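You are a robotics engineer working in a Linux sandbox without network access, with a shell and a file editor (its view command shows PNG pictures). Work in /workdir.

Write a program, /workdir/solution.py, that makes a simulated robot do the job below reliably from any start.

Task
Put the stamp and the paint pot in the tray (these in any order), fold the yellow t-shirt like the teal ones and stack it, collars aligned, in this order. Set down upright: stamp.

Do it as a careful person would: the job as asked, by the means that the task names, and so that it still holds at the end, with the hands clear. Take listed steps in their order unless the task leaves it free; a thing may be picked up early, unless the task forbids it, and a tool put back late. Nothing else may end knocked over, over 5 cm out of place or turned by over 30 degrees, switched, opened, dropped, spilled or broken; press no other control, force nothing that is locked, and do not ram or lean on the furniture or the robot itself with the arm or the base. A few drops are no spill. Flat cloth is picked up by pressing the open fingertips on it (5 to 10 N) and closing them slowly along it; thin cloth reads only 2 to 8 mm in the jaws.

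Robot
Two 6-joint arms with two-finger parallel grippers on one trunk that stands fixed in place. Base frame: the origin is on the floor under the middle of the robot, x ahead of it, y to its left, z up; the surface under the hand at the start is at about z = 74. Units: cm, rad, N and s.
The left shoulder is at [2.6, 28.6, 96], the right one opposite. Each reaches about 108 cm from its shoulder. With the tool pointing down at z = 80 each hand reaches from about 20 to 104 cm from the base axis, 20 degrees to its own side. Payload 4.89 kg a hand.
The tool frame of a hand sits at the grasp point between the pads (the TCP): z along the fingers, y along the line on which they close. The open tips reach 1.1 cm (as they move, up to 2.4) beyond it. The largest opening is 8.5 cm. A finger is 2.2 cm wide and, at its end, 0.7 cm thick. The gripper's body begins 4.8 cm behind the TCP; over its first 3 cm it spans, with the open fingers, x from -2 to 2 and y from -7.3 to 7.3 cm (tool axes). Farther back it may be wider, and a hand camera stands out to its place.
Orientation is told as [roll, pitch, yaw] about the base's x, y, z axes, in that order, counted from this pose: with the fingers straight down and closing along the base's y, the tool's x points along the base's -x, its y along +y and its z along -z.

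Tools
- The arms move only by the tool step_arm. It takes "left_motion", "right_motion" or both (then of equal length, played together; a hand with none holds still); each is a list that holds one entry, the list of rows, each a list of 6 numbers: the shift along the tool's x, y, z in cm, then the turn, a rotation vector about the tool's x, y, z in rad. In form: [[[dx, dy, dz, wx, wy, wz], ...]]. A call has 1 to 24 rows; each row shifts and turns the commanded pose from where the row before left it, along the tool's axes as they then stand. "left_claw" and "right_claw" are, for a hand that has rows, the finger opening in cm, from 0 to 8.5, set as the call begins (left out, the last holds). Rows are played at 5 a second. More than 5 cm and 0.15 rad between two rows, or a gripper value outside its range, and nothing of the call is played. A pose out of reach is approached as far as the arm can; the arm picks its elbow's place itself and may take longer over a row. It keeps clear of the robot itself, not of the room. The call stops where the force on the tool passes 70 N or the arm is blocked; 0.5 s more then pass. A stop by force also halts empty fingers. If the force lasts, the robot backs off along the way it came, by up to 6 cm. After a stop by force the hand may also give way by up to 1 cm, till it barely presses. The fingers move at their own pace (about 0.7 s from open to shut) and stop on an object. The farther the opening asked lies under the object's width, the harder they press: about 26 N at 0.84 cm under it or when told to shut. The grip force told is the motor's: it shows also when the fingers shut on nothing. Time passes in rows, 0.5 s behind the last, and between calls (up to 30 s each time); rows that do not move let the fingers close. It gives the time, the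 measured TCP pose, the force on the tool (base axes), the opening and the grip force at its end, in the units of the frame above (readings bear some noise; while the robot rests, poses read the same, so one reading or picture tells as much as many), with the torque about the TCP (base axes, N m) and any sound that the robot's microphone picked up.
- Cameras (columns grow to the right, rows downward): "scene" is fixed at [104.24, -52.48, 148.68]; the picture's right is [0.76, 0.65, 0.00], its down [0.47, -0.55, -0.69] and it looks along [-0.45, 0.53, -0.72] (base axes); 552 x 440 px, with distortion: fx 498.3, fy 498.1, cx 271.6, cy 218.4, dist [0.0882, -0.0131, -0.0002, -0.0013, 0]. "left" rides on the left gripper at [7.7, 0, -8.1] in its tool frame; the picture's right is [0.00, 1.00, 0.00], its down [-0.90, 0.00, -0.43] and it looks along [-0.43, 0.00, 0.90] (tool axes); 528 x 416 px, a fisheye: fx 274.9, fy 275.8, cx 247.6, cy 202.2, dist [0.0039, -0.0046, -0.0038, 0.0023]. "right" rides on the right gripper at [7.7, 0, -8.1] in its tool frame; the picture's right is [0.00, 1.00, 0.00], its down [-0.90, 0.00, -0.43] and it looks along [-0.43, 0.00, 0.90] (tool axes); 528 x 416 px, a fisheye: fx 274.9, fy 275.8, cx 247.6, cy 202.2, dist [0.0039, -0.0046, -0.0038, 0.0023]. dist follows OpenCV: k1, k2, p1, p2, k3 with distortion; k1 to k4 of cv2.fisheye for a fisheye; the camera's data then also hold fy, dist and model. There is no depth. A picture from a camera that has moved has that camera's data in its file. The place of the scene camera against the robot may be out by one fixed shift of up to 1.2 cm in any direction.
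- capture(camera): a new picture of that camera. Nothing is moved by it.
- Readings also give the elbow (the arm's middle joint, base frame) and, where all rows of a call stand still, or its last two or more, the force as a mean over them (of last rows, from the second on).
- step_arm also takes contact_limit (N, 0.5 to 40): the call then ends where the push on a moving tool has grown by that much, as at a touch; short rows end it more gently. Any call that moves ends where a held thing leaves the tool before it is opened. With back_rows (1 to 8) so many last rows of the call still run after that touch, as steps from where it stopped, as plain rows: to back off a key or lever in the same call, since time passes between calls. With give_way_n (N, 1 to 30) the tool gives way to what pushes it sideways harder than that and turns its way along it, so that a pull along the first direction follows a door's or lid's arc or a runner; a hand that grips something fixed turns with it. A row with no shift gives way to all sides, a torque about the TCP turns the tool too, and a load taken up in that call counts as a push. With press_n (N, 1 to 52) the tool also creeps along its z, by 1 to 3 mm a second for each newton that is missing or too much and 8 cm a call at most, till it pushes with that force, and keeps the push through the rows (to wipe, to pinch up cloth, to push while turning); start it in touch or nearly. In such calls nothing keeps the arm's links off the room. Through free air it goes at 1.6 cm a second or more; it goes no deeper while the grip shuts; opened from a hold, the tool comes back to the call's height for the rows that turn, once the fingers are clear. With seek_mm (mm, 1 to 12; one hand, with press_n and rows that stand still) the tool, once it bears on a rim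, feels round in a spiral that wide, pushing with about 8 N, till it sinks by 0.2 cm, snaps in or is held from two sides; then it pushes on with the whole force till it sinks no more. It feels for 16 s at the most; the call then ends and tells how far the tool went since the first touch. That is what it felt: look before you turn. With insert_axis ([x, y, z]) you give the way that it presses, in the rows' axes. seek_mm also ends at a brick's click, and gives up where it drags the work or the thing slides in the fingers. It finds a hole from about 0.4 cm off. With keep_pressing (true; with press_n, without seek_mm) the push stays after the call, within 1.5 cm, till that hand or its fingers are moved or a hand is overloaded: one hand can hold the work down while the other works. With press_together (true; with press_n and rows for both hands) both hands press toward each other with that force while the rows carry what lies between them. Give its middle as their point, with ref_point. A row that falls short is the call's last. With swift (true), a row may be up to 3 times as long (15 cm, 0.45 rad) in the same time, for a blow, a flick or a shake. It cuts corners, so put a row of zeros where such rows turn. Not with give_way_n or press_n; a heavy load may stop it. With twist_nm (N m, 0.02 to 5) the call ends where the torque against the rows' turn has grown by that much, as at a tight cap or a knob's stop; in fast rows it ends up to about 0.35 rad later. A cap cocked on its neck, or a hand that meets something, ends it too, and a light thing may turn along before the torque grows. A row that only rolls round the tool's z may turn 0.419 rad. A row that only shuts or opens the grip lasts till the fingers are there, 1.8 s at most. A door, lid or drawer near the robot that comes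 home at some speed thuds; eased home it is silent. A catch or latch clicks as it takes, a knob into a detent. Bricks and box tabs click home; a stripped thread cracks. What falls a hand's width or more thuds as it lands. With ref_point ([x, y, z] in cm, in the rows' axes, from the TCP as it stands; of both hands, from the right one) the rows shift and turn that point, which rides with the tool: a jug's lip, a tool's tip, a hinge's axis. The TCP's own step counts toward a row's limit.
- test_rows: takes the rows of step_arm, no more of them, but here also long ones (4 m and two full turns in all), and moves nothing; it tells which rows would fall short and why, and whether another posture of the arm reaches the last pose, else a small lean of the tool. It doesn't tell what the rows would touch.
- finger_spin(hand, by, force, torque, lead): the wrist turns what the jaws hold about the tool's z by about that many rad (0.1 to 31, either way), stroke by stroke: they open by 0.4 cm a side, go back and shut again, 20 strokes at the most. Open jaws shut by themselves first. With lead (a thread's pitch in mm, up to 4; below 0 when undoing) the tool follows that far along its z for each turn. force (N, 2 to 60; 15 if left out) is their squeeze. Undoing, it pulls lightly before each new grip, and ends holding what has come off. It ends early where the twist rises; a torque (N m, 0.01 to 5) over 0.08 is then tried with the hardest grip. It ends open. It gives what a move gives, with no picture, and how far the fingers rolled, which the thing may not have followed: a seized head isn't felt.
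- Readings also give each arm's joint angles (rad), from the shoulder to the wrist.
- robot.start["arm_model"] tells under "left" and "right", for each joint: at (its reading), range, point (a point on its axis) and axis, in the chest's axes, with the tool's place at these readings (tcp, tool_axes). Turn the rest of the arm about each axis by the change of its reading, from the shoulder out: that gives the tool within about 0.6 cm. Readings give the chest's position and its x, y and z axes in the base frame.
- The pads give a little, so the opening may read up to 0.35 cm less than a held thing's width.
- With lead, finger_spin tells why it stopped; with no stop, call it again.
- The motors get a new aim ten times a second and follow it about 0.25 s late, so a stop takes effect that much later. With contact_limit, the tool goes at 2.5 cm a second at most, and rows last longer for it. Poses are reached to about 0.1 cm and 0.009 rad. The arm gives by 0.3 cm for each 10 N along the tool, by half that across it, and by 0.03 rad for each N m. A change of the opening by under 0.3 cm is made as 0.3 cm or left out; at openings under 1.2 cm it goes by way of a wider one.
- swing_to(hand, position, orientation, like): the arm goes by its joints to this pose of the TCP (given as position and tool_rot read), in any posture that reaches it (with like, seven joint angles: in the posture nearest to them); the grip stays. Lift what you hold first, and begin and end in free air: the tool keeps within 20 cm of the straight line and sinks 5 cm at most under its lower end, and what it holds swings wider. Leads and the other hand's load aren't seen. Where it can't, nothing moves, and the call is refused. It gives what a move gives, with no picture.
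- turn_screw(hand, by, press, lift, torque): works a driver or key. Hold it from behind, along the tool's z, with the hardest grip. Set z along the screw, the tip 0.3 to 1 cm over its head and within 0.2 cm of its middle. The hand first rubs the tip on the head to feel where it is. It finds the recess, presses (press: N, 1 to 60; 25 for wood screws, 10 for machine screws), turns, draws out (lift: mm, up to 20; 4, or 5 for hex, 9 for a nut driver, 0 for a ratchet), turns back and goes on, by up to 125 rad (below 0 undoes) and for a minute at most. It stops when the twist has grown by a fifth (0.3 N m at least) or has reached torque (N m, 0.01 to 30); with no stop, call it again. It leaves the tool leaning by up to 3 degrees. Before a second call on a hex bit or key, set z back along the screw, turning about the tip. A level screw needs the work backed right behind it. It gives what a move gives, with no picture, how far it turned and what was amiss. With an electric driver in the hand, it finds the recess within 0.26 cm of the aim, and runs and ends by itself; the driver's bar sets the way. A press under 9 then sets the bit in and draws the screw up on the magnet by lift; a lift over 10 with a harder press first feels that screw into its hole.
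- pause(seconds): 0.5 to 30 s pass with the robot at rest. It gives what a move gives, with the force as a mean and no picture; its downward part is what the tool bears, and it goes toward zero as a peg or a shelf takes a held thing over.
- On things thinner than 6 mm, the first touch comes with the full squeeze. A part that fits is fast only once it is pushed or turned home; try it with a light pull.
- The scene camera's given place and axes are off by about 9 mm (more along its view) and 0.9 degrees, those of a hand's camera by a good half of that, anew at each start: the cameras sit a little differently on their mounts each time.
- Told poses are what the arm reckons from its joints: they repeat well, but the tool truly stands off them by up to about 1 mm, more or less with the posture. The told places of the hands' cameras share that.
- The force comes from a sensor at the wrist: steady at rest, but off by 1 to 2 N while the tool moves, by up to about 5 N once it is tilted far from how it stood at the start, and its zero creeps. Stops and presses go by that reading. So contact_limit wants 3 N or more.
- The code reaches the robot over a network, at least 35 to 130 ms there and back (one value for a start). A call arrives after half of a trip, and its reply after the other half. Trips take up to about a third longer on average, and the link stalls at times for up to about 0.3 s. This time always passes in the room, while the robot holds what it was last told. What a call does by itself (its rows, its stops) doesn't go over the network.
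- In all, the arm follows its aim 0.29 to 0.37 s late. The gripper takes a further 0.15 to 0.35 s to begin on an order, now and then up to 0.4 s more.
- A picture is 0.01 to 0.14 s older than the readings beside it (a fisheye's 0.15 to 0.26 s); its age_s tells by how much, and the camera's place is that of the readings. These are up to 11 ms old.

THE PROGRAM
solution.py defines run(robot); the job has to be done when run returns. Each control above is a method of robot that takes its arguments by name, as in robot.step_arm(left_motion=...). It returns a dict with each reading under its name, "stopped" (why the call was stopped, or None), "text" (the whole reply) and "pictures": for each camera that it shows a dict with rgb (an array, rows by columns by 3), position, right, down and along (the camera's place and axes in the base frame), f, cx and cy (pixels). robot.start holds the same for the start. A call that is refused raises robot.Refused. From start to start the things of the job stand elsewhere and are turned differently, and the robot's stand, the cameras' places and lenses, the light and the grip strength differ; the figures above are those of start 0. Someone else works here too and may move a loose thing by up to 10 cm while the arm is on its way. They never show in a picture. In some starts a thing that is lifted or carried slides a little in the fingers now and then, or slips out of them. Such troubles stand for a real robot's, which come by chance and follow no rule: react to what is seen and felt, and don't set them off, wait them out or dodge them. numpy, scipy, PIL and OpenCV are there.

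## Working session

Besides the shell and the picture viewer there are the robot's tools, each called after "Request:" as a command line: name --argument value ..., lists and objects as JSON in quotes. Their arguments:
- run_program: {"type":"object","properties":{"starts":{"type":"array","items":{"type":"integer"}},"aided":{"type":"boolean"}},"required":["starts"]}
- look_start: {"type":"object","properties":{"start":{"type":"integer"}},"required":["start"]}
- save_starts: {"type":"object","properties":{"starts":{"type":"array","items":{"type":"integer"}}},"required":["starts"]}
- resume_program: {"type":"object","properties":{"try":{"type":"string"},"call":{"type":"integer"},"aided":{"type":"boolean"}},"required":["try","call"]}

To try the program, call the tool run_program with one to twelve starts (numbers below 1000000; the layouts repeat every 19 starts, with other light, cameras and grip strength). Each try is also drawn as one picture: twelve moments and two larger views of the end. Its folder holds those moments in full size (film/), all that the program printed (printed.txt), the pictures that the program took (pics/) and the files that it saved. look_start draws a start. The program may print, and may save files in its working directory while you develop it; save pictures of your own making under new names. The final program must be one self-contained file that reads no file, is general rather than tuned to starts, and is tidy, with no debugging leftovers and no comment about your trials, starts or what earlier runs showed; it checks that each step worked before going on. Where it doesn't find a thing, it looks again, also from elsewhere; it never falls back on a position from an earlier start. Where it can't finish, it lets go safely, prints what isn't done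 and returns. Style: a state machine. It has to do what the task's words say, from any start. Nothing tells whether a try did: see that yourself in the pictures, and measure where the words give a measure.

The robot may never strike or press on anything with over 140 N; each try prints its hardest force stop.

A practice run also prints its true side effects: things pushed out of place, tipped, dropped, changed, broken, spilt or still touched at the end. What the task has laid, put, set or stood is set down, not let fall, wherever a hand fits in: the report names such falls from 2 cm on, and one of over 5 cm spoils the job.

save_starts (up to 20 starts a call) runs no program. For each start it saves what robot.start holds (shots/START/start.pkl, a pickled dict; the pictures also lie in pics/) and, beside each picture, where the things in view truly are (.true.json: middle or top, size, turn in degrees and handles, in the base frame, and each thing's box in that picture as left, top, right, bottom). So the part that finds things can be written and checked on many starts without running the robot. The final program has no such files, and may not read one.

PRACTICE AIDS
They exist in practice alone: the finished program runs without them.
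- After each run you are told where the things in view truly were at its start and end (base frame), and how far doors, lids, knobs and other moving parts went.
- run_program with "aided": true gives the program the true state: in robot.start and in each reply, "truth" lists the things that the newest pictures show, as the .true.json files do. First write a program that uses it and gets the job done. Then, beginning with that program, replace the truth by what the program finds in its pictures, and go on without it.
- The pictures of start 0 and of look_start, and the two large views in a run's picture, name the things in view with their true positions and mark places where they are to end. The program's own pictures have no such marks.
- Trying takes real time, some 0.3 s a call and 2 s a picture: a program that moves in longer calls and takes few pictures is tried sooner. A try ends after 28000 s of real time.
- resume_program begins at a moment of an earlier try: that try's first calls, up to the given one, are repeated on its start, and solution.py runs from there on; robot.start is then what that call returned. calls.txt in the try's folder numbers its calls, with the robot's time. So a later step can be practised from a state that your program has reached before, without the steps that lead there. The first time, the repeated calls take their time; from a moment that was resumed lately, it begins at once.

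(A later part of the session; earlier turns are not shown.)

```bash
cd /workdir && cat src/1_head.py src/2_view.py src/3_things.py src/9_dev.py; diff -r /tmp/src_045 src
```

```text
"""Put the stamp and the paint pot in the tray, then fold the yellow t-shirt and stack it.

Lengths are in cm and angles in rad, in the base frame, unless a name says otherwise.
"""
from collections import Counter, namedtuple
from functools import partial
from itertools import product

import cv2
import numpy as np
from scipy.optimize import least_squares, minimize
from scipy.spatial.transform import Rotation

TABLE = 74.0
HANDS = ("left", "right")
SIDE = {"left": 1.0, "right": -1.0}
OTHER = {"left": "right", "right": "left"}
UP = np.array([0.0, 0.0, 1.0])
FINGERS_DOWN = np.diag([-1.0, 1.0, -1.0])


class Setback(Exception):
    """A step did not work; the job looks at the table again and goes on from what it sees."""


# ---------------------------------------------------------------- geometry

def turn(vector):
    return Rotation.from_rotvec(vector).as_matrix()


def direction(angle):
    return np.array([np.cos(angle), np.sin(angle)])


def bearing(vector):
    return np.arctan2(vector[1], vector[0])


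def wrap(angle, period=2 * np.pi):
    return (angle + period / 2) % period - period / 2


def length(vectors):
    return np.linalg.norm(vectors, axis=-1)


def unit(vector):
    return vector / max(length(vector), 1e-9)


def at(xy, z):
    """Points of the plane, raised to the height z."""
    xy = np.asarray(xy, float)[..., :2]
    return np.concatenate([xy, np.broadcast_to(z, xy.shape[:-1])[..., None]], -1)


class Frame:
    """A level frame: an origin and the bearing of its first axis."""

    def __init__(self, origin, angle):
        self.origin, self.angle = np.asarray(origin, float), angle
        self.axes = np.array([direction(angle), direction(angle + np.pi / 2)])

    def world(self, points):
        return self.origin + np.asarray(points, float) @ self.axes

    def local(self, points):
        return (np.asarray(points, float) - self.origin) @ self.axes.T


class Box(Frame):
    """A level rectangle about its frame's origin."""

    def __init__(self, origin, angle, size):
        super().__init__(origin, angle)
        self.size = np.asarray(size, float)

    @classmethod
    def around(cls, points, near=0.0):
        """The smallest box round the points, with its first axis nearest to the bearing `near`."""
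        angle = np.radians(cv2.minAreaRect(points.astype(np.float32))[2])
        frame = Frame((0, 0), near + wrap(angle - near, np.pi / 2))
        low, high = frame.local(points).min(0), frame.local(points).max(0)
        return cls(frame.world((low + high) / 2), frame.angle, high - low)

    def corners(self):
        return self.world(np.array([(1, 1), (1, -1), (-1, -1), (-1, 1)]) * self.size / 2)

    def outside(self, points):
        """How far points lie beyond the sides; below zero within."""
        return (np.abs(self.local(points)) - self.size / 2).max(-1)


class Grid:
    """Square cells over a part of the table; rows run along x and columns along y."""

    def __init__(self, low, high, step):
        self.low, self.step = np.asarray(low, float), step
        axes = [np.arange(a, b, step) for a, b in zip(low, high)]
        self.xy = np.stack(np.meshgrid(*axes, indexing="ij"), -1)

    def fill(self, *polygons):
        mask = np.zeros(self.xy.shape[:2], np.uint8)
        for polygon in polygons:
            cells = (polygon - self.low)[:, ::-1] / self.step
            cv2.fillPoly(mask, [np.round(cells * 16).astype(np.int32)], 1, shift=4)
        return mask > 0

    def read(self, image, points):
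        cells = np.round((np.asarray(points) - self.low) / self.step).astype(int)
        cells = np.clip(cells, 0, np.array(image.shape[:2]) - 1)
        return image[cells[..., 0], cells[..., 1]]

    def depth(self, mask):
        """For each cell of the mask, the distance to its outline."""
        return cv2.distanceTransform(mask.astype(np.uint8), cv2.DIST_L2, 5) * self.step

    def smooth(self, mask, operation, radius):
        size = 2 * int(round(radius / self.step)) + 1
        kernel = cv2.getStructuringElement(cv2.MORPH_ELLIPSE, (size, size))
        return cv2.morphologyEx(mask.astype(np.uint8), operation, kernel) > 0


def blobs(mask):
    """The connected parts of a mask with their holes filled, the largest first."""
    outlines = cv2.findContours(mask.astype(np.uint8), cv2.RETR_EXTERNAL, cv2.CHAIN_APPROX_NONE)[0]
    for outline in sorted(outlines, key=cv2.contourArea, reverse=True):
        yield cv2.drawContours(np.zeros(mask.shape, np.uint8), [outline], 0, 1, -1) > 0


def largest(mask):
    return next(blobs(mask), mask)


# ---------------------------------------------------------------- pictures

class View:
    """A picture of a hand's camera. Colours are log ratios (red/green, green/blue, green),
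    counted from those of the table top, which takes out the light and the camera's cast."""

    def __init__(self, picture, mount, table_colour=None):
        self.picture = picture
        self.focus = np.array([picture["f"], picture["fy"]])
        self.middle = np.array([picture["cx"], picture["cy"]])
        self.remount(mount)
        self.rgb = picture["rgb"].astype(np.float32)
        red, green, blue = np.moveaxis(np.log(cv2.GaussianBlur(self.rgb, (0, 0), 0.7) + 4), -1, 0)
        self.colour = np.stack([red - green, green - blue, green], -1)
        rows, columns = np.indices(green.shape)
        across, down = (columns - self.middle[0]) / self.focus[0], (rows - self.middle[1]) / self.focus[1]
        fingers = (down > 0.55) | ((np.abs(across) > 0.29) & (down > 0.1 + np.maximum(np.abs(across) - 0.5, 0)))
        self.clear = (~fingers & (np.hypot(across, down) < 0.98)).astype(np.float32)
        self.table_colour = self.measure_table_colour(table_colour)
        self.colour -= self.table_colour

    def remount(self, mount):
        """Correct the told camera pose by a shift and a turn in the camera's own axes."""
        axes = np.stack([self.picture[name] for name in ("right", "down", "along")], 1)
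        self.place, self.axes = self.picture["position"] + axes @ mount[:3], axes @ turn(mount[3:])

    def measure_table_colour(self, known):
        if known is None:
            ahead = Grid((72, -25), (115, 25), 1.0)
            known = np.median(self.sample(self.colour, at(ahead.xy, TABLE))[self.sees(ahead, TABLE)], axis=0)
        alike = (length(self.colour[..., :2] - known[:2]) < 0.05) & (self.clear > 0)
        return np.median(self.colour[alike], axis=0) if alike.sum() > 3000 else known

    def pixels(self, points):
        x, y, z = np.moveaxis((points - self.place) @ self.axes, -1, 0)
        radius = np.hypot(x, y) + 1e-9
        angle = np.arctan2(radius, z)
        bent = angle * np.polyval([*self.picture["dist"][::-1], 1], np.minimum(angle, 1.3) ** 2)
        return self.middle + self.focus * np.stack([x, y], -1) * (bent / radius)[..., None]

    def ground(self, pixels, z):
        """Where the rays of these pixels meet the level plane at z."""
        flat = (np.asarray(pixels, float) - self.middle) / self.focus
        bent = length(flat)[..., None] + 1e-9
        angle = bent
        for _ in range(4):
            angle = bent / np.polyval([*self.picture["dist"][::-1], 1], angle ** 2)
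        rays = np.concatenate([flat / bent * np.sin(angle), np.cos(angle)], -1) @ self.axes.T
        return self.place[:2] + rays[..., :2] * (z - self.place[2]) / np.minimum(rays[..., 2:], -1e-3)

    def sample(self, image, points):
        pixels = self.pixels(points).astype(np.float32)
        return cv2.remap(image, pixels[..., 0], pixels[..., 1], cv2.INTER_LINEAR)

    def sees(self, grid, z):
        return self.sample(self.clear, at(grid.xy, z)) > 0.99

    def plan(self, kind, grid, z):
        """The cells of the level plane at z that show this kind of colour."""
        return COLOURS[kind](*np.moveaxis(self.sample(self.colour, at(grid.xy, z)), -1, 0)) & self.sees(grid, z)

    def mask(self, kind):
        return COLOURS[kind](*np.moveaxis(self.colour, -1, 0)) & (self.clear > 0)


COLOURS = {
    "table": lambda a, b, light: (np.hypot(a, b) < 0.075) & (np.abs(light) < 0.5),
    "yellow": lambda a, b, light: (b > 0.27) & (a > -0.12) & (a < 0.25 * b + 0.02),
    "teal": lambda a, b, light: (a < -0.4) & (b < 0.05),
    "grey": lambda a, b, light: (a < -0.07) & (a > -0.3) & (b < 0.03),
    "white": lambda a, b, light: (a < -0.07) & (a > -0.3) & (b < 0.03) & (light > 0.2),
    "red": lambda a, b, light: (a > 0.3) & (b < 0.4 * a),
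    "wood": lambda a, b, light: (b > 0.11) & (a > 0.3 * b + 0.01) & (a < 1.1 * b),
}


def table_outline(view):
    """The pixels at which the table top ends, leaving out those where the picture does."""
    kernel = np.ones((7, 7), np.uint8)
    top = largest(cv2.morphologyEx(view.mask("table").astype(np.uint8), cv2.MORPH_OPEN, kernel))
    inner = cv2.erode(view.clear, kernel, borderValue=0) > 0
    rim = top & (cv2.erode(top.astype(np.uint8), np.ones((3, 3), np.uint8)) == 0) & inner
    rows, columns = np.argwhere(rim)[::2].T
    outward = -np.stack(np.gradient(cv2.GaussianBlur(top.astype(np.float32), (0, 0), 3)), -1)[rows, columns, ::-1]
    steps = np.arange(-2.0, 4.0, 0.25)[:, None] * (outward / (length(outward)[:, None] + 1e-9))[:, None]
    probes = (np.c_[columns, rows][:, None] + steps).astype(np.float32)
    light = cv2.remap(cv2.GaussianBlur(view.rgb.sum(-1), (0, 0), 1), probes[..., 0], probes[..., 1], cv2.INTER_CUBIC)
    rise = np.maximum(np.gradient(light, axis=1), 0)[..., None] ** 4 + 1e-9
    pixels = ((probes * rise).sum(1) / rise.sum(1))[light[:, -1] > 1.15 * light[:, 0]]
    return pixels[length(view.ground(pixels, TABLE) - view.place[:2]) < 110]


def calibrate(views):
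    """Find the table, and the camera mounts with which all views agree on its outline."""
    everyone = [view for hand in HANDS for view in views[hand]]
    outlines = [table_outline(view) for view in everyone]
    points = np.concatenate([view.ground(pixels, TABLE) for view, pixels in zip(everyone, outlines)])
    if len(points) < 300:
        raise Setback("the table top is not seen")
    low, high = np.percentile(points, (0.2, 99.8), axis=0)
    state = np.r_[np.zeros(12), (low + high) / 2, 0.0, high - low]
    spread = np.tile([0.4, 0.4, 0.4, 0.007, 0.007, 0.007], 2)

    def unpack(state):
        mounts = dict(zip(HANDS, state[:12].reshape(2, 6)))
        for hand in HANDS:
            for view in views[hand]:
                view.remount(mounts[hand])
        return Box(state[12:14], state[14], state[15:]), mounts

    def errors(state, firmness):
        table, _ = unpack(state)
        parts = [firmness * state[:12] / spread]
        for view, pixels in zip(everyone, outlines):
            points = view.ground(pixels, TABLE)
            slant = length(at(points, TABLE) - view.place) ** 2 / (view.place[2] - TABLE)
            misses = table.outside(points) / (0.004 * slant)
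            parts.append(np.sign(misses) * np.sqrt(np.log1p((misses / firmness) ** 2)))
        return np.concatenate(parts)

    for firmness in (12.0, 4.0, 1.0):
        state = least_squares(errors, state, x_scale=np.r_[spread, 1, 1, 0.01, 1, 1], args=(firmness,),
                              max_nfev=20).x
        table, _ = unpack(state)
        ends = [-table.size[1] / 2, table.size[1] / 2]
        for i, view in enumerate(everyone):
            local = table.local(view.ground(outlines[i], TABLE))
            axis = (np.abs(local) - table.size / 2).argmax(1)
            sign = np.sign(local[np.arange(len(local)), axis])
            flank = sign * table.local(view.place[:2])[axis] > table.size[axis] / 2 + 2
            outlines[i] = outlines[i][~flank]
            ends += list(local[np.abs(np.abs(local[:, 0]) - table.size[0] / 2) < 1, 1])
        # the table runs on at least as far as its long edges do
        low, high = np.percentile(ends, (0.5, 99.5))
        low, high = (end if abs(end) > abs(side) + 4 else side for end, side in zip((low, high), ends))
        state[12:14], state[16] = table.world((0, (low + high) / 2)), high - low
    return unpack(state)


# ---------------------------------------------------------------- finding the rigid things

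# An item is a body of revolution: convex parts, each given as (height, radius) rings.
Item = namedtuple("Item", "name parts radius grip_height grip_width")
STAMP = Item("stamp", (((0.4, 2.6), (1.7, 2.6)), ((1.7, 0.9), (3.0, 0.9)),
                       ((2.9, 0.9), (4.0, 1.55), (5.6, 1.55), (6.3, 1.1))), 2.6, 4.4, 3.0)
POT = Item("paint pot", (((0, 2.2), (5.5, 2.2)),), 2.2, 3.8, 4.4)
Sighting = namedtuple("Sighting", "place lying match")  # lying: bearing from foot to top, or None
TRAY_FLOOR, TRAY_RIM = TABLE + 0.4, TABLE + 2.2


def table_grid(table, step=0.25):
    return Grid(table.corners().min(0), table.corners().max(0), step)


def whole(view, grid, mask, z):
    """Whether the picture shows the mask with a margin all round."""
    return view.sees(grid, z)[grid.smooth(mask, cv2.MORPH_DILATE, 1.0)].all()


def find_tray(view, table):
    grid, z = table_grid(table), TRAY_RIM - 0.6
    pale = view.plan("grey", grid, z) | view.plan("wood", grid, z) | view.plan("red", grid, z)
    pale &= table.outside(view.ground(view.pixels(at(grid.xy, z)), TABLE)) < -0.7
    for blob in blobs(grid.smooth(pale, cv2.MORPH_CLOSE, 0.75)):
        if pale[blob].mean() < 0.6:
            continue
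        blob = largest(grid.smooth(blob, cv2.MORPH_OPEN, 2.9))
        if blob.sum() * grid.step ** 2 < 120 or not whole(view, grid, blob, z):
            return None
        box = Box.around(grid.xy[blob])
        if box.size[1] > box.size[0]:
            box = Box.around(grid.xy[blob], box.angle - np.sign(box.angle) * np.pi / 2)
        return box if blob.sum() * grid.step ** 2 > 0.85 * box.size.prod() else None
    return None


def print_cells(view, grid, z, cloth):
    """The cells of a shirt's flower print."""
    marks = view.plan("red", grid, z) | view.plan("white", grid, z)
    return marks & (grid.depth(cloth) > 0.8)


def find_pile(view, table, z, near=None):
    """The teal pile as a box whose first axis points to the collars: away from the print, or near a known bearing."""
    grid = table_grid(table)
    pile = largest(grid.smooth(view.plan("teal", grid, z), cv2.MORPH_OPEN, 0.5))
    flowers = print_cells(view, grid, z, pile)
    if pile.sum() * grid.step ** 2 < 300 or not flowers.any() or not whole(view, grid, pile, z):
        return None
    near = bearing(grid.xy[pile].mean(0) - grid.xy[flowers].mean(0)) if near is None else near
    return Box.around(grid.xy[pile], near)


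def item_rings(item, place, lying):
    """The outline points of each part of an item that stands at a place, or lies with its grip there."""
    angles = np.linspace(0, 2 * np.pi, 20, endpoint=False)
    if lying is None:
        foot, axes = at(place, TABLE), np.eye(3)
    else:
        axes = turn(lying * UP) @ turn([0, np.pi / 2, 0])
        foot = at(place, TABLE + item.radius) - item.grip_height * axes[:, 2]
    return [foot + np.concatenate([at(radius * direction(angles).T, height) for height, radius in part]) @ axes.T
< truncated lines 338-358 >
... return minimize(mismatch, pose, method="Nelder-Mead", options=dict(initial_simplex=simplex, xatol=0.05))

    centre = view.ground(middle, TABLE + 2.6)
    stands = refine(centre)
    starts = [np.r_[centre + 1.5 * direction(angle), 3 * angle] for angle in np.arange(0, 6.2, np.pi / 6)]
    lies = refine(min(starts, key=mismatch))
    if lies.fun > stands.fun - 0.04:
        return Sighting(stands.x, None, 1 - stands.fun)
    place, lying = lies.x[:2], lies.x[2] / 3
    if item is POT:  # its silhouette is the same from both ends, but the lid is the paler one
        along = np.linspace(-3.3, 1.2, 10)[None, :, None] * direction(lying)
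        light = view.sample(view.colour, at(place + along, TABLE + 2 * item.radius))[0, :, 2]
        if light[:3].mean() > light[-3:].mean():
            place, lying = place + (5.5 - 2 * item.grip_height) * direction(lying), lying + np.pi
    return Sighting(place, wrap(lying), 1 - lies.fun)


def find_item(view, item, table, tray):
    """The best sighting of the stamp anywhere on the table, or of the pot outside the tray."""
    pixels = np.indices(view.clear.shape)[::-1].transpose(1, 2, 0)
    hidden = view.mask("yellow") | view.mask("teal")
    hidden = cv2.dilate(np.any([hidden, *blobs(hidden)], axis=0).astype(np.uint8), np.ones((3, 3), np.uint8)) > 0
    hidden |= (view.clear == 0) | (table.outside(view.ground(pixels, TABLE)) > -0.7)
    if item is STAMP:
        shown = view.mask("wood")
    else:
        hidden |= view.mask("wood") | (tray.outside(view.ground(pixels, TRAY_RIM - 1)) < 1.0)
        shown = ~view.mask("table") & (view.colour[..., 2] > -0.9)
    shown = cv2.morphologyEx((shown & ~hidden).astype(np.uint8), cv2.MORPH_OPEN, np.ones((3, 3), np.uint8))
    sightings = []
    for blob in blobs(shown):
        middle = view.ground(np.argwhere(blob).mean(0)[::-1], TABLE + 3)
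        area = blob.sum() * (length(at(middle, TABLE + 3) - view.place) / view.focus[0]) ** 2
        if 11 < area < 50 and (item is STAMP or view.mask("white")[blob].mean() > 0.15):
            sightings.append(fit_item(view, item, blob, hidden & ~blob))
    best = max(sightings, key=lambda sighting: sighting.match, default=None)
    return best if best and best.match > (0.58 if item is STAMP else 0.68) else None


def find_stowed_pot(view, tray):
    """The place of the pot in the tray, by the round edge of its lid or else by its red label."""
    grid = Grid(tray.origin - 12, tray.origin + 12, 0.15)
    inside = tray.outside(grid.xy) < -2.0
    light = view.sample(view.colour, at(grid.xy, TABLE + 5.9))[..., 2]
    slopes = np.gradient(light, grid.step)
    ring = direction(np.linspace(0, 2 * np.pi, 32, endpoint=False)).T
    falls = [np.roll(-(way[0] * slopes[0] + way[1] * slopes[1]), np.round(-POT.radius * way / grid.step).astype(int),
                     (0, 1)) for way in ring]
    roundness = np.tanh(np.array(falls) / 0.15).mean(0) * inside
    if roundness.max() > 0.72:
        return grid.xy[np.unravel_index(roundness.argmax(), roundness.shape)]
    beside_stamp = grid.smooth(grid.smooth(view.plan("wood", grid, TABLE + 2), cv2.MORPH_OPEN, 0.6), cv2.MORPH_DILATE, 2)
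    label = grid.xy[view.plan("red", grid, TABLE + 2) & (tray.outside(grid.xy) < -0.5) & ~beside_stamp]
    return label.mean(0) if len(label) * grid.step ** 2 > 0.6 else None




# ================================================================ DEV ONLY
import builtins as _b, pickle as _pk, glob as _glob, time as _time, os as _os, traceback as _tb
np.set_printoptions(suppress=True, precision=1, linewidth=200)
def print(*a):
    with open('log.txt','a') as f: _b.print(*a,file=f)
    if str(a[0]).startswith(('Done','Not done')): _b.print(*[str(x)[:150] for x in a])
class _Robot:
    def __init__(s,r): s.r=r; s.start=r.start; s.Refused=r.Refused; s.n=0; s.t=r.start['t']; s.truth=r.start.get('truth')
    def note(s,o):
        s.n+=1; s.t=o.get('t',s.t); s.truth=o.get('truth') or s.truth; return o
    def capture(s,**k): return s.note(s.r.capture(**k))
    def step_arm(s,**k):
        t=_time.time(); t0=s.t; o=s.note(s.r.step_arm(**k))
        print(f"  #{s.n} [{s.t:.0f} +{s.t-t0:.1f} r{_time.time()-t:.0f}]",*[f"{h[0]} {np.array(o[h+'_position'])} F{np.array(o[h+'_ft_force'])} g{o[h+'_finger_gap']}" for h in HANDS if h+'_motion' in k],*[x for x in k if '_motion' not in x and 'claw' not in x],(o['stopped'] or '')[:90])
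        if 'short' in o['text'] or 'ound' in o['text'][-400:]: print('   TEXT',[l[:250] for l in o['text'].split('\n') if 'short' in l or 'ound' in l])
        return o
def _enc(o):
    if isinstance(o,Box): return ('__Box',o.origin,o.angle,o.size)
    if isinstance(o,Frame): return ('__Frame',o.origin,o.angle)
    if isinstance(o,Item): return ('__Item',o.name)
    if hasattr(o,'_fields'): return ('__nt',type(o).__name__,[_enc(x) for x in o])
    if isinstance(o,Counter): return o
    if isinstance(o,dict): return {k:_enc(v) for k,v in o.items()}
    if isinstance(o,(list,tuple)): return type(o)(_enc(x) for x in o)
    return o
def _dec(o):
    if isinstance(o,tuple) and o and isinstance(o[0],str) and o[0].startswith('__'):
        return {'__Box':lambda:Box(*o[1:]),'__Frame':lambda:Frame(*o[1:]),'__Item':lambda:STAMP if o[1]=='stamp' else POT,'__nt':lambda:globals()[o[1]](*[_dec(x) for x in o[2]])}[o[0]]()
    if isinstance(o,Counter): return o
    if isinstance(o,dict): return {k:_dec(v) for k,v in o.items()}
    if isinstance(o,(list,tuple)): return type(o)(_dec(x) for x in o)
    return o
_D={}
def _draw():
    if 'img' in _D: cv2.imwrite(_D['name'],_D['img'][...,::-1])
def _px(p): return (int((_D['hi'][1]-p[1])/0.16),int((_D['hi'][0]-p[0])/0.16))
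_ci=Cloth.__init__
def _cloth(s,view,table,z):
    _ci(s,view,table,z); j=_D['job']; c=(s.points.min(0)+s.points.max(0))/2 if s.area>50 else np.array([80,0]); y=np.clip(c[1],view.place[1]-25,view.place[1]+25)
    _D['hi']=hi=np.array([j.edge+56,y+36]); g=Grid(hi-(62,72),hi,0.16)
    _D['img']=im=np.ascontiguousarray(np.clip(view.sample(view.rgb,at(g.xy,z)),0,255).astype(np.uint8)[::-1,::-1]); _D['name']=f"c{j.robot.n:03d}_{_D['state']}.png"
    for x in range(50,131,10): cv2.putText(im,str(x),(0,_px((x,0))[1]+3),0,.35,(0,0,255))
    for y in range(-80,81,10): cv2.putText(im,'|'+str(y),(_px((0,y))[0]-1,im.shape[0]-4),0,.35,(0,0,255))
    for t in j.robot.truth or []:
        if t['name']=='yellow t-shirt' and 'own_corners' in t:
            for k,p in enumerate(t['own_corners']+[t['neck']]): cv2.circle(im,_px(p),2,[(255,0,0),(255,0,0),(0,0,255),(0,0,255),(0,255,0)][k],-1)
            print('   truth',{k:t.get(k) for k in('centre','corners','top_z','lies_open')})
            if 'stack' in _D['state'] or 'pile' in _D['state']:
                for p in t['corners']: cv2.circle(im,_px(p),3,(255,255,255),1)
        if 'teal' in t['name'] and ('stack' in _D['state'] or 'pile' in _D['state']):
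            print('   teal',t['centre'],t['yaw'],t['size'])
            cv2.polylines(im,[np.array([_px(p) for p in Box(t['centre'][:2],np.radians(t['yaw']),t['size'][:2]).corners()])],True,(255,0,0) if t['centre'][2]>76 else (0,0,255),1)
    print(f"   cloth {_D['name']} area {s.area:.0f} whole {s.whole} print {len(s.print)*.04:.0f} cam {view.place}"); _draw()
Cloth.__init__=_cloth
_rec=recognise
def recognise(cloth,l,r):
    d,m=_rec(cloth,l,r); print(f"   drape {d.held} match {m:.2f} span {length(l-r):.1f}")
    for h in d.halves(): cv2.polylines(_D['img'],[np.array([_px(p) for p in h])],True,(0,90,255),1)
    cv2.putText(_D['img'],f"{m:.2f} up={cloth.face_up}",(30,36),0,.5,(255,255,255)); _draw(); return d,m
class _Job(Job):
    def enter(s,state):
        _D['state']=state; r=s.robot
        _pk.dump(dict(t=s.arms.reading['t'],pos=[s.arms.reading[h+'_position'] for h in HANDS],n=r.n,state=state,aim=_enc(s.arms.aim),opening=s.arms.opening,
                      job=_enc({k:v for k,v in s.__dict__.items() if k not in('robot','arms')})),open(f'st{r.n:03d}_{state}.pkl','wb'))
        print(f" == {state} @{r.n} t={r.t:.0f} real {_time.time()-_D['t0']:.0f}",s.tips if state=='lay_again' else '')
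        if state in _CFG.get('stop',()) or (state=='gather' and s.visits['fold_half']>=_CFG.get('folds',99)): return 'done'
        if _time.time()-_D['t0']>_CFG.get('real',1e9) or _os.path.exists('/workdir/STOP'): return 'done'
        return super().enter(state)
    def view(s,hand):
        v=super().view(hand); _pk.dump((v.picture,s.mounts[hand],s.table_colours[hand],s.robot.truth),open(f'v{s.robot.n:03d}.pkl','wb')); return v
    def pinch(s,grips,*a,**k):
        print('   pinch',{h:g.place for h,g in grips.items()})
        if 'img' in _D:
            for h,g in grips.items(): cv2.drawMarker(_D['img'],_px(g.place),(255,0,255) if h=='left' else (0,255,255),0,9,1)
            _draw()
        return super().pinch(grips,*a,**k)
def run(robot):
    r=_Robot(robot); job=_Job(r); _D['job']=job; _D['t0']=_time.time(); state='survey'
    if robot.start['t']>0:
        best=[]
        for f in _glob.glob('/workdir/runs/*/st*.pkl'):
            d=_pk.load(open(f,'rb')); best.append((length(np.ravel(d['pos'])-np.ravel([robot.start[h+'_position'] for h in HANDS]))+abs(d['t']-robot.start['t'])*.3,-_os.path.getmtime(f),f))
        e,_,f=min(best); d=_pk.load(open(f,'rb')); print('resume',f,round(e,2))
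        job.__dict__.update(_dec(d['job'])); job.arms.aim=_dec(d['aim']); job.arms.opening=d['opening']; state=d['state']; r.n=d['n']; job.visits[state]-=1
    try:
        job.run(_CFG.get('state',state))
        if job.stacked:
            _D['state']='final_stack'; job.see_cloth(job.pile.origin,15,36,PILE_TOP+1.5)
            cv2.imwrite('final.png',job.look('right',job.pile.origin,14,19).picture['rgb'][...,::-1]); job.let_go()
    except Exception: print(_tb.format_exc()[-1500:]); _b.print(_tb.format_exc()[-600:])
    print(f" == end t={r.t:.0f} real {_time.time()-_D['t0']:.0f}")
diff -r /tmp/src_045/4_shirt.py src/4_shirt.py
7a8
> PRINT_SPREAD = 2.95  # the standard deviation of its flowers, in any direction
34c35
<         self.face_up = len(self.print) * grid.step ** 2 > 10
---
>         self.face_up = len(self.print) * grid.step ** 2 > 9
diff -r /tmp/src_045/6_job.py src/6_job.py
7c7
< SHOULDER = 8.5  # how far from the middle line the folded strip is taken
---
> SHOULDER_INSET = 1.1  # how far within its creases the folded strip is taken
11c11
< UNROLL = ((-20.3, 24), (-18.3, 20), (-12.3, 15), (-6.3, 11), (0, 8), (-0.8, 6.5), (-1.3, 6.2))
---
> UNROLL = ((-19.7, 24), (-17.7, 20), (-11.7, 15), (-5.7, 11), (0.6, 8), (-0.2, 6.5), (-0.7, 6.2))
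585a586
>         arms.move({hand: [arms.aim[hand].point - 3 * arms.aim[hand].axes[:, 2]] for hand in HANDS}, 4.0, step=1)
591c592,593
<         goal = frame.world((along, SIDE[hand] * min(2 * crease - across, crease - 3)))
---
>         distance = max(2 * (across - crease), across - crease + 3)
>         goal = frame.world((along - 0.03 * distance, SIDE[hand] * (across - distance)))
618c620
<                 self.fold_in(hand, grip, crease + (0.1 if sleeves else 1.0))
---
>                 self.fold_in(hand, grip, crease + (0.25 if sleeves else 1.0))
633c635,636
<         middle = np.percentile(local[local[:, 0] < collar + 8, 1], (1, 99)).mean()
---
>         creases = cloth.sides(frame, collar + np.arange(4, 7.1, 1.0)).mean(0)
>         half = min(np.ptp(creases), FOLDED[1]) / 2 - SHOULDER_INSET
636c639
<             across = middle + SHOULDER * SIDE[hand]
---
>             across = creases.mean() + half * SIDE[hand]
638,639c641,642
<             grips[hand] = Grip(frame.world((max(rim + 1.15, self.edge + 2.4 - frame.origin[0]), across)), frame.axes[0])
<         self.pinch(grips, headings, 3.8)
---
>             grips[hand] = Grip(frame.world((max(rim + 1.3, self.edge + 2.4 - frame.origin[0]), across)), frame.axes[0])
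>         self.pinch(grips, headings, 3.9)
641c644
<         starts = {hand: drawn.world((frame.local(arms.aim[hand].point[:2])[0] + 1.7, SHOULDER * SIDE[hand]))
---
>         starts = {hand: drawn.world((frame.local(arms.aim[hand].point[:2])[0] + 1.7, (half + 0.5) * SIDE[hand]))
647c650
<             end = strip.world((landing, SHOULDER * SIDE[hand]))
---
>             end = strip.world((landing, (half + 0.5) * SIDE[hand]))
672a676
>         roundness = np.sqrt(np.linalg.eigvalsh(np.cov(cloth.print.T))[0]) / PRINT_SPREAD  # wrinkles narrow the print
674c678
<                   abs(across) / 1.5, (PRINT[0] - (packet.size[0] / 2 - along)) / 1.8)
---
>                   abs(across) / 1.5, (PRINT[0] - (packet.size[0] / 2 - along)) / 1.8, (1 - roundness) / 0.15)
694a699,713
>     def scoop(self, hands, surface, inset):
>         """Press down astride the folded shirt's sides, and gather all its layers between the fingers."""
>         arms, packet = self.arms, self.packet
>         for lean in np.arange(0, 0.66, 0.05):
>             poses = {hand: side_hold(hand, packet, (HOLD - packet.size[0] / 2, SIDE[hand] * (packet.size[1] / 2 - inset)),
>                                      surface - TABLE + 1.5, lean, 0.25) for hand in HANDS}
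>             if all(reaches(hand, *pose) for hand, pose in poses.items()):
>                 break
>         self.travel({hand: eased(poses[hand]) for hand in hands}, 4.1 + inset)
>         arms.stay(hands, rows=3, press_n=7)
>         arms.move({hand: [arms.aim[hand].point - at(SIDE[hand] * packet.axes[1], 0)] for hand in hands}, 2.4,
>                   step=0.25, press_n=7)
>         arms.stay(hands, rows=3, press_n=7)
>         arms.stay(hands, 0, press_n=7)
> 
702,713c721,726
<         packet, raised = self.packet, surface - TABLE
<         places = {hand: np.array([HOLD - packet.size[0] / 2, SIDE[hand] * (packet.size[1] / 2 - 0.9)]) for hand in HANDS}
<         for lean in np.arange(0, 0.66, 0.05):
<             poses = {hand: side_hold(hand, packet, places[hand], raised + 1.5, lean, 0.25) for hand in HANDS}
<             if all(reaches(hand, *pose) for hand, pose in poses.items()):
<                 break
<         self.travel({hand: eased(pose) for hand, pose in poses.items()}, 5.0)
<         arms.stay(HANDS, rows=3, press_n=7)
<         arms.move({hand: [arms.aim[hand].point - at(SIDE[hand] * packet.axes[1], 0)] for hand in HANDS}, 2.4,
<                   step=0.25, press_n=7)
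<         arms.stay(HANDS, rows=3, press_n=7)
<         arms.stay(HANDS, 0, press_n=7)
---
>         packet = self.packet
>         self.scoop(HANDS, surface, 0.9)
>         thin = [hand for hand in HANDS if arms.gap(hand) < 0.56]
>         if thin:  # the top layer was missed
>             self.release({hand: SIDE[hand] * 1.5 * packet.axes[1] for hand in thin}, 2.5)
>             self.scoop(thin, surface, 1.7)
diff -r /tmp/src_045/9_dev.py src/9_dev.py
68c68
<         if state in _CFG.get('stop',()): return 'done'
---
>         if state in _CFG.get('stop',()) or (state=='gather' and s.visits['fold_half']>=_CFG.get('folds',99)): return 'done'
```

```bash
cd /workdir && ls runs | tail -40 | tr '\n' ' '; cat dev/fa.py; cat dev/q.py; cat dev/build.sh; cat dev/summ.py; nproc; free -g
```

```text
039_start40 039_start42 039_start43 039_start44 039_start47 039_start49 039_start51 039_start52 039_start54 039_start55 040_start54 041_start54 042_start54 043_start54 044_start54 045_start58 045_start60 045_start61 045_start64 045_start65 045_start66 045_start67 045_start68 045_start69 045_start70 045_start72 045_start75 046_start54 047_start76 047_start77 047_start78 047_start80 047_start81 047_start82 047_start86 047_start87 047_start88 047_start90 047_start92 047_start93 """all fold attempts: strip + packet (mode a) or each fold_sides step of given attempts (mode s)"""
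import sys,glob,cv2,numpy as np,re
def crop(f,w,h,z,label):
    a=cv2.imread(f); b=a.astype(int); m=(b[...,1]-b[...,0]>50)&(b[...,2]>110); r,c=np.argwhere(m).T; cy,cx=[(np.percentile(v,1)+np.percentile(v,99))/2 for v in(r,c)]
    im=cv2.warpAffine(a,np.array([[z,0,w/2-z*cx],[0,z,h/2-z*cy]]),(w,h),flags=cv2.INTER_AREA if z<1 else cv2.INTER_CUBIC)
    for i,l in enumerate(label.split('\n')[::-1]): cv2.putText(im,l,(2,h-4-13*i),0,.4,(255,255,255),1,cv2.LINE_AA)
    return im
def attempts(run):
    cs=sorted(glob.glob(run+'/c*_*.png')); out=[]; cur=None; log=open(run+'/log.txt').read()
    for c in cs:
        k=c.split('/')[-1][5:-4]
        if k=='inspect': cur=None
        if k in('fold_sides','fold_half','check_packet'):
            if cur is None: cur=dict(fold_sides=[],fold_half=[],check_packet=[],run=run); out.append(cur)
            cur[k].append(c)
            if k=='check_packet':
                m=re.search(re.escape(c.split('/')[-1])+r'.*\n   packet.*collar (.*)',log); cur['faults']=' '.join(f'{x:.1f}' for x in eval(m.group(1))) if m else '-'
    return out
if __name__=='__main__':
    mode=sys.argv[1]; tiles=[]
    if mode=='a':
        for run in sys.argv[2:]:
            for a in attempts(run):
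                if not a['fold_half']: continue
                n=run.split('start')[1]+' '+a['fold_half'][0].split('/')[-1][1:4]
                tiles.append(np.hstack([crop(a['fold_half'][0],125,230,.7,n),crop(a['check_packet'][0],190,230,1.05,a['faults']) if a['check_packet'] else np.zeros((230,190,3),np.uint8)]))
        while len(tiles)%5: tiles.append(np.zeros_like(tiles[0]))
        cv2.imwrite('/workdir/viz/a.png',np.vstack([np.hstack(tiles[i:i+5]) for i in range(0,len(tiles),5)]))
    else:
        rows=[]
        for s in sys.argv[2:]:
            run,n=s.split(':'); a=[a for a in attempts(glob.glob('/workdir/runs/*'+run)[-1]) if int((a['fold_sides'] or a['fold_half'])[0].split('/')[-1][1:4])>=int(n)][0]
            fs=a['fold_sides']; ims=[crop(f,240 if i<2 else 180,240,.72,run[-2:]+' '+f.split('/')[-1][1:4]) for i,f in enumerate(fs)]+[crop(f,190,240,1.05,a['faults']) for f in a['check_packet'][:1]]
            rows.append(np.hstack(ims))
        w=max(r.shape[1] for r in rows); cv2.imwrite('/workdir/viz/a.png',np.vstack([np.pad(r,((0,0),(0,w-r.shape[1]),(0,0))) for r in rows]))
"""strip, packet, stack and oblique view of each run"""
import sys,glob,cv2,numpy as np,re; sys.path.insert(0,'/workdir/dev'); from fa import crop
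tiles=[]
for run in sys.argv[1:]:
    g=lambda k:sorted(glob.glob(run+'/c*'+k+'.png')); n=run.split('/')[-1].replace('start',''); log=open(run+'/log.txt').read()
    def faults(c):
        m=re.search(re.escape(c.split('/')[-1])+r'.*\n   packet.*?\] (\[.*?\]).*collar (.*)',log); return m.group(1)+'\n'+' '.join(f'{x:.1f}' for x in eval(m.group(2))) if m else '-'
    Z=np.zeros((260,240,3),np.uint8)
    if not g('fold_half'): continue
    fh=g('fold_half'); fh=fh[-3] if len(fh)>2 else fh[0]
    tiles.append(np.hstack([crop(fh,140,260,.8,n)]+[crop(c[-1],240,260,1.3,faults(c[-1])) if c else Z for c in (g('check_packet'),g('check_stack'))]))
while len(tiles)%3: tiles.append(np.zeros_like(tiles[0]))
cv2.imwrite('/workdir/viz/a.png',np.vstack([np.hstack(tiles[i:i+3]) for i in range(0,len(tiles),3)]))
#!/bin/bash
# build.sh 'CFG dict'  -> dev build;  build.sh final -> clean build
cd /workdir
if [ "$1" = final ]; then cat src/[1-8]_*.py > solution.py; else cat src/[1-9]_*.py > solution.py; echo "_CFG=${1:-{\}}" >> solution.py; [ -n "$2" ] && cat $2 >> solution.py; fi
python3 -m py_compile solution.py && python3 -m pyflakes solution.py 2>/dev/null; wc -l solution.py
import sys,re
AB=dict(survey='S',check_tray='ct',put_away='put',make_room='',gather='G',inspect='',lay_again='L',advance='adv',fold_sides='fs',fold_half='FH',check_packet='cp',fetch_pile='fp',stack='ST',check_stack='cs',return_tray='rt',return_pile='rp')
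for run in sys.argv[1:]:
    out=[]
    for l in open(run+'/log.txt'):
        if m:=re.match(r' == (\w+) @(\d+) t=\d+ real (\d+) ?(.*)',l):
            a=AB.get(m[1],m[1])
            if a: out.append(a+(re.sub(r'\D','',m[4]) if a=='L' else '')+('@'+m[2] if a in('G','L','FH','ST') or (a=='fs' and not out[-1].startswith('fs')) else ''))
        elif m:=re.match(r'   drape .* match (\S+)',l): out[-1]+='~'+m[1][2:]
        elif m:=re.match(r' == end t=(\d+) real (\d+)',l): out.append(f'end {m[1]}/{m[2]}')
        elif not l.startswith(' '): out.append('!'+l.strip().split(': ',1)[-1][:34].replace('the ','').replace(' ','_'))
    o=[]
    for x in out:
        if not (len(o)>3 and o[-2]==o[-4]==x and o[-1]==o[-3]) and not(len(o)>3 and o[-2]==x and o[-1]==o[-3]==o[-5 if len(o)>4 else -3]): o.append(x)
    print(run.split('start')[1]+':',' '.join(o).replace('S ct put ct put ct','..')[:520])
2
               total        used        free      shared  buff/cache   available
Mem:               3           0           3           0           0           3
Swap:              0           0           0
```

```bash
cd /workdir && python3 dev/fa.py a runs/047_*
```

```text
(no output)
```

View /workdir/viz/a.png

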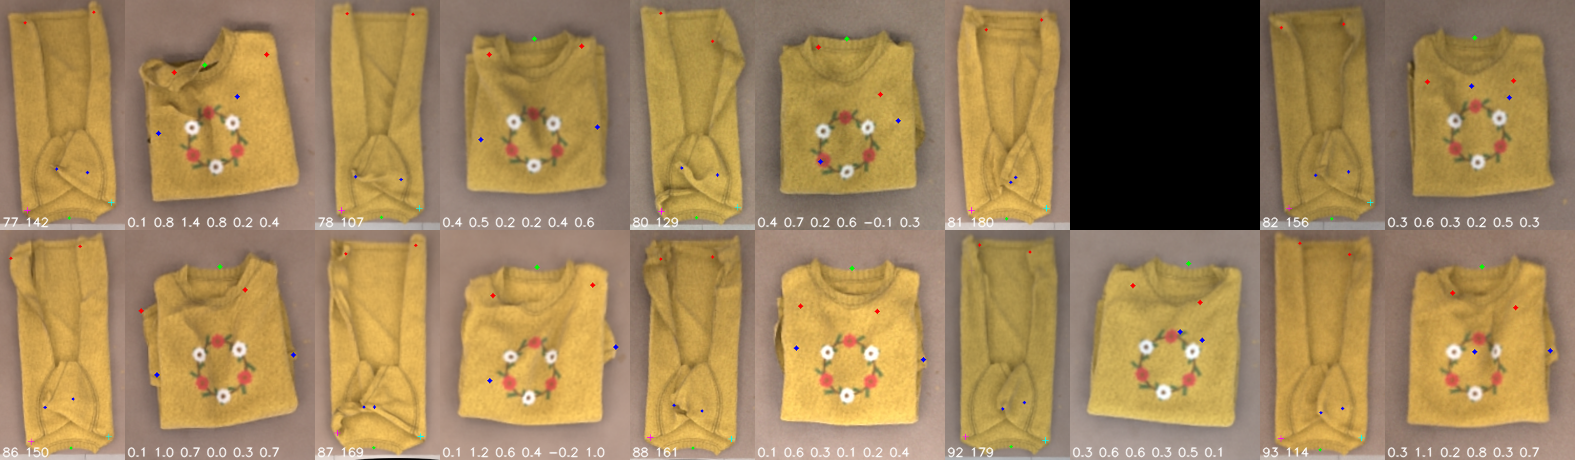

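```bash
cd /workdir && python3 dev/fa.py a runs/045_*; python3 dev/summ.py runs/045_* runs/047_*
```

```text
58: S ct put ct ct G@43 L01@69 L32@79 fs@89 fs fs fs FH@117 cp fp ST@136 cs rt rp rp ct !Done. end 361/2137
60: S ct put ct ct G@43 L01@69 L32@79 fs@89 fs fs fs fs FH@145 cp fp ST@160 cs rt rt rp ct !Done. end 404/2228
61: S ct put ct ct G@43 L01@69 L32@79 fs@89 fs fs fs fs FH@137 cp fp ST@152 G@154 !no_tip_of_shirt_trails_far_eno G@172 G@198 L21@228 L01@238 L32@248 fs@258 fs fs fs fs FH@300 cp G@317 L01@343 L32@353 fs@363 fs fs fs fs FH@411 cp fp ST@426 cs shift_shirt G@452 L12@478 !yellow_t-shirt_is_not_folded_a end 1083/5425
64: S ct put ct ct G@42 L12@69 L02@79 L01@89 L32@99 fs@109 fs fs FH@133 cp fp fp ST@154 cs rt rt rp rp rp ct !Done. end 459/2428
65: S ct put ct ct G@43 L32@69 L20@79 L21@89 L01@99 L32@109 fs@119 fs fs FH@149 cp fp fp ST@170 cs rt rt rp rp ct !Done. end 481/2547
66: S ct put ct ct G@43 L21@69 !cloth_slipped_out G@80 L01@106 L32@116 fs@126 fs fs fs fs FH@180 cp fp fp fp ST@207 cs rt rt rp rp rp ct !Done. end 572/2967
67: S ct put ct ct G@43 L01@69 L32@79 fs@89 fs fs fs FH@117 cp G@130 L01@159 L32@173 fs@183 fs fs fs fs !a_move_was_stopped:_stopped_in_row G@266 L32@295 L01@309 L32@319 L01@329 L32@339 fs@349 fs fs fs fs FH@391 cp G@404 L01@433 L32@443 fs@453 fs fs fs !yellow_t-shirt_is_not_folded_a end 1123/5526
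68: S ct put ct !fingers_met_something_on_their ct put ct G@51 L21@77 G@87 L30@113 L31@123 L01@133 L32@143 fs@153 fs fs fs fs FH@203 cp fp fp fp fp ST@236 cs rt rt rp rp rp rp ct !Done. end 661/3282
69: S ct put ct ct G@45 L21@71 L01@81 L32@91 fs@101 fs fs FH@125 cp fp fp ST@146 cs rt rt rp rp rp ct !Done. end 409/2174
70: S ct put ct ct G@43 L21@69 L31@79 L01@89 L32@99 fs@109 fs fs fs fs FH@157 cp fp fp fp ST@184 cs rt rt rp rp rp ct !Done. end 534/2703
72: S ct put ct ct G@43 L01@69 L32@79 fs@89 fs fs fs FH@117 cp fp fp ST@138 cs rt rt rp rp ct !Done. end 386/2039
75: S ct put ct ct G@43 L21@69 L01@79 L32@89 fs@99 fs fs fs fs FH@141 cp fp fp ST@162 cs rt rt rp rp ct !Done. end 429/2348
76: S ct put ct ct G@43 L31@69 L01@79 L32@89 fs@99 fs fs fs fs !sides_of_shirt_do_not_stay G@190 !yellow_t-shirt_is_not_folded_a end 499/2716
77: S ct put ct ct G@43 L01@69 L32@79 fs@89 fs fs fs fs FH@140 cp G@153 !yellow_t-shirt_is_not_folded_a end 341/1888
78: S ct put ct ct G@43 L01@69 L32@79 fs@89 fs FH@105 cp fp fp ST@126 cs rt !tray_is_not_back_in_its_place; end 328/1832
80: S ct put ct ct G@43 L01@69 L32@79 fs@89 fs fs fs fs FH@127 cp fp ST@142 cs rt !pile_is_not_back_in_its_place end 365/1994
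81: S ct put ct ct G@43 !no_tip_of_shirt_trails_far_eno G@61 L03@90 L01@108 L32@118 L01@128 L32@138 fs@148 fs fs FH@178 cp !yellow_t-shirt_is_not_folded_a end 444/2794
82: S ct put ct ct G@43 L01@69 L32@79 fs@89 fs fs fs fs FH@154 cp fp ST@169 cs rt !pile_is_not_back_in_its_place end 404/2387
86: S ct put !stamp_is_not_between_finge ct put ct put !a_move_was_stopped:_stopped_in_row ct put ct G@56 L01@82 L32@92 fs@102 fs fs fs fs FH@148 cp fp fp ST@169 cs ST@189 cs shift_shirt !yellow_t-shirt_is_not_folded_a end 441/2515
87: S ct put ct ct G@43 L21@69 L31@79 L01@89 L32@99 L01@109 L32@119 fs@129 fs fs fs fs FH@167 cp G@180 !yellow_t-shirt_is_not_folded_a end 416/2450
88: S ct put ct ct G@43 L21@69 L01@79 L32@89 fs@99 fs fs fs fs FH@159 cp fp fp ST@180 cs rt !tray_is_not_back_in_its_place; end 436/2410
90: S ct put ct ct G@35 L12@61 L13@71 L12@81 L30@91 L20@101 L21@111 L31@121 L01@131 L32@141 fs@151 fs fs fs !yellow_t-shirt_is_not_folded_a end 445/2742
92: S ct put ct ct G@43 L12@69 L20@79 L21@89 L01@99 L32@109 fs@119 fs fs fs fs FH@177 cp fp fp ST@198 cs rt !tray_is_not_back_in_its_place; end 482/2655
93: S ct put ct ct G@35 L01@61 L32@71 fs@81 fs fs fs FH@112 cp G@125 !yellow_t-shirt_is_not_folded_a end 291/1712
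```

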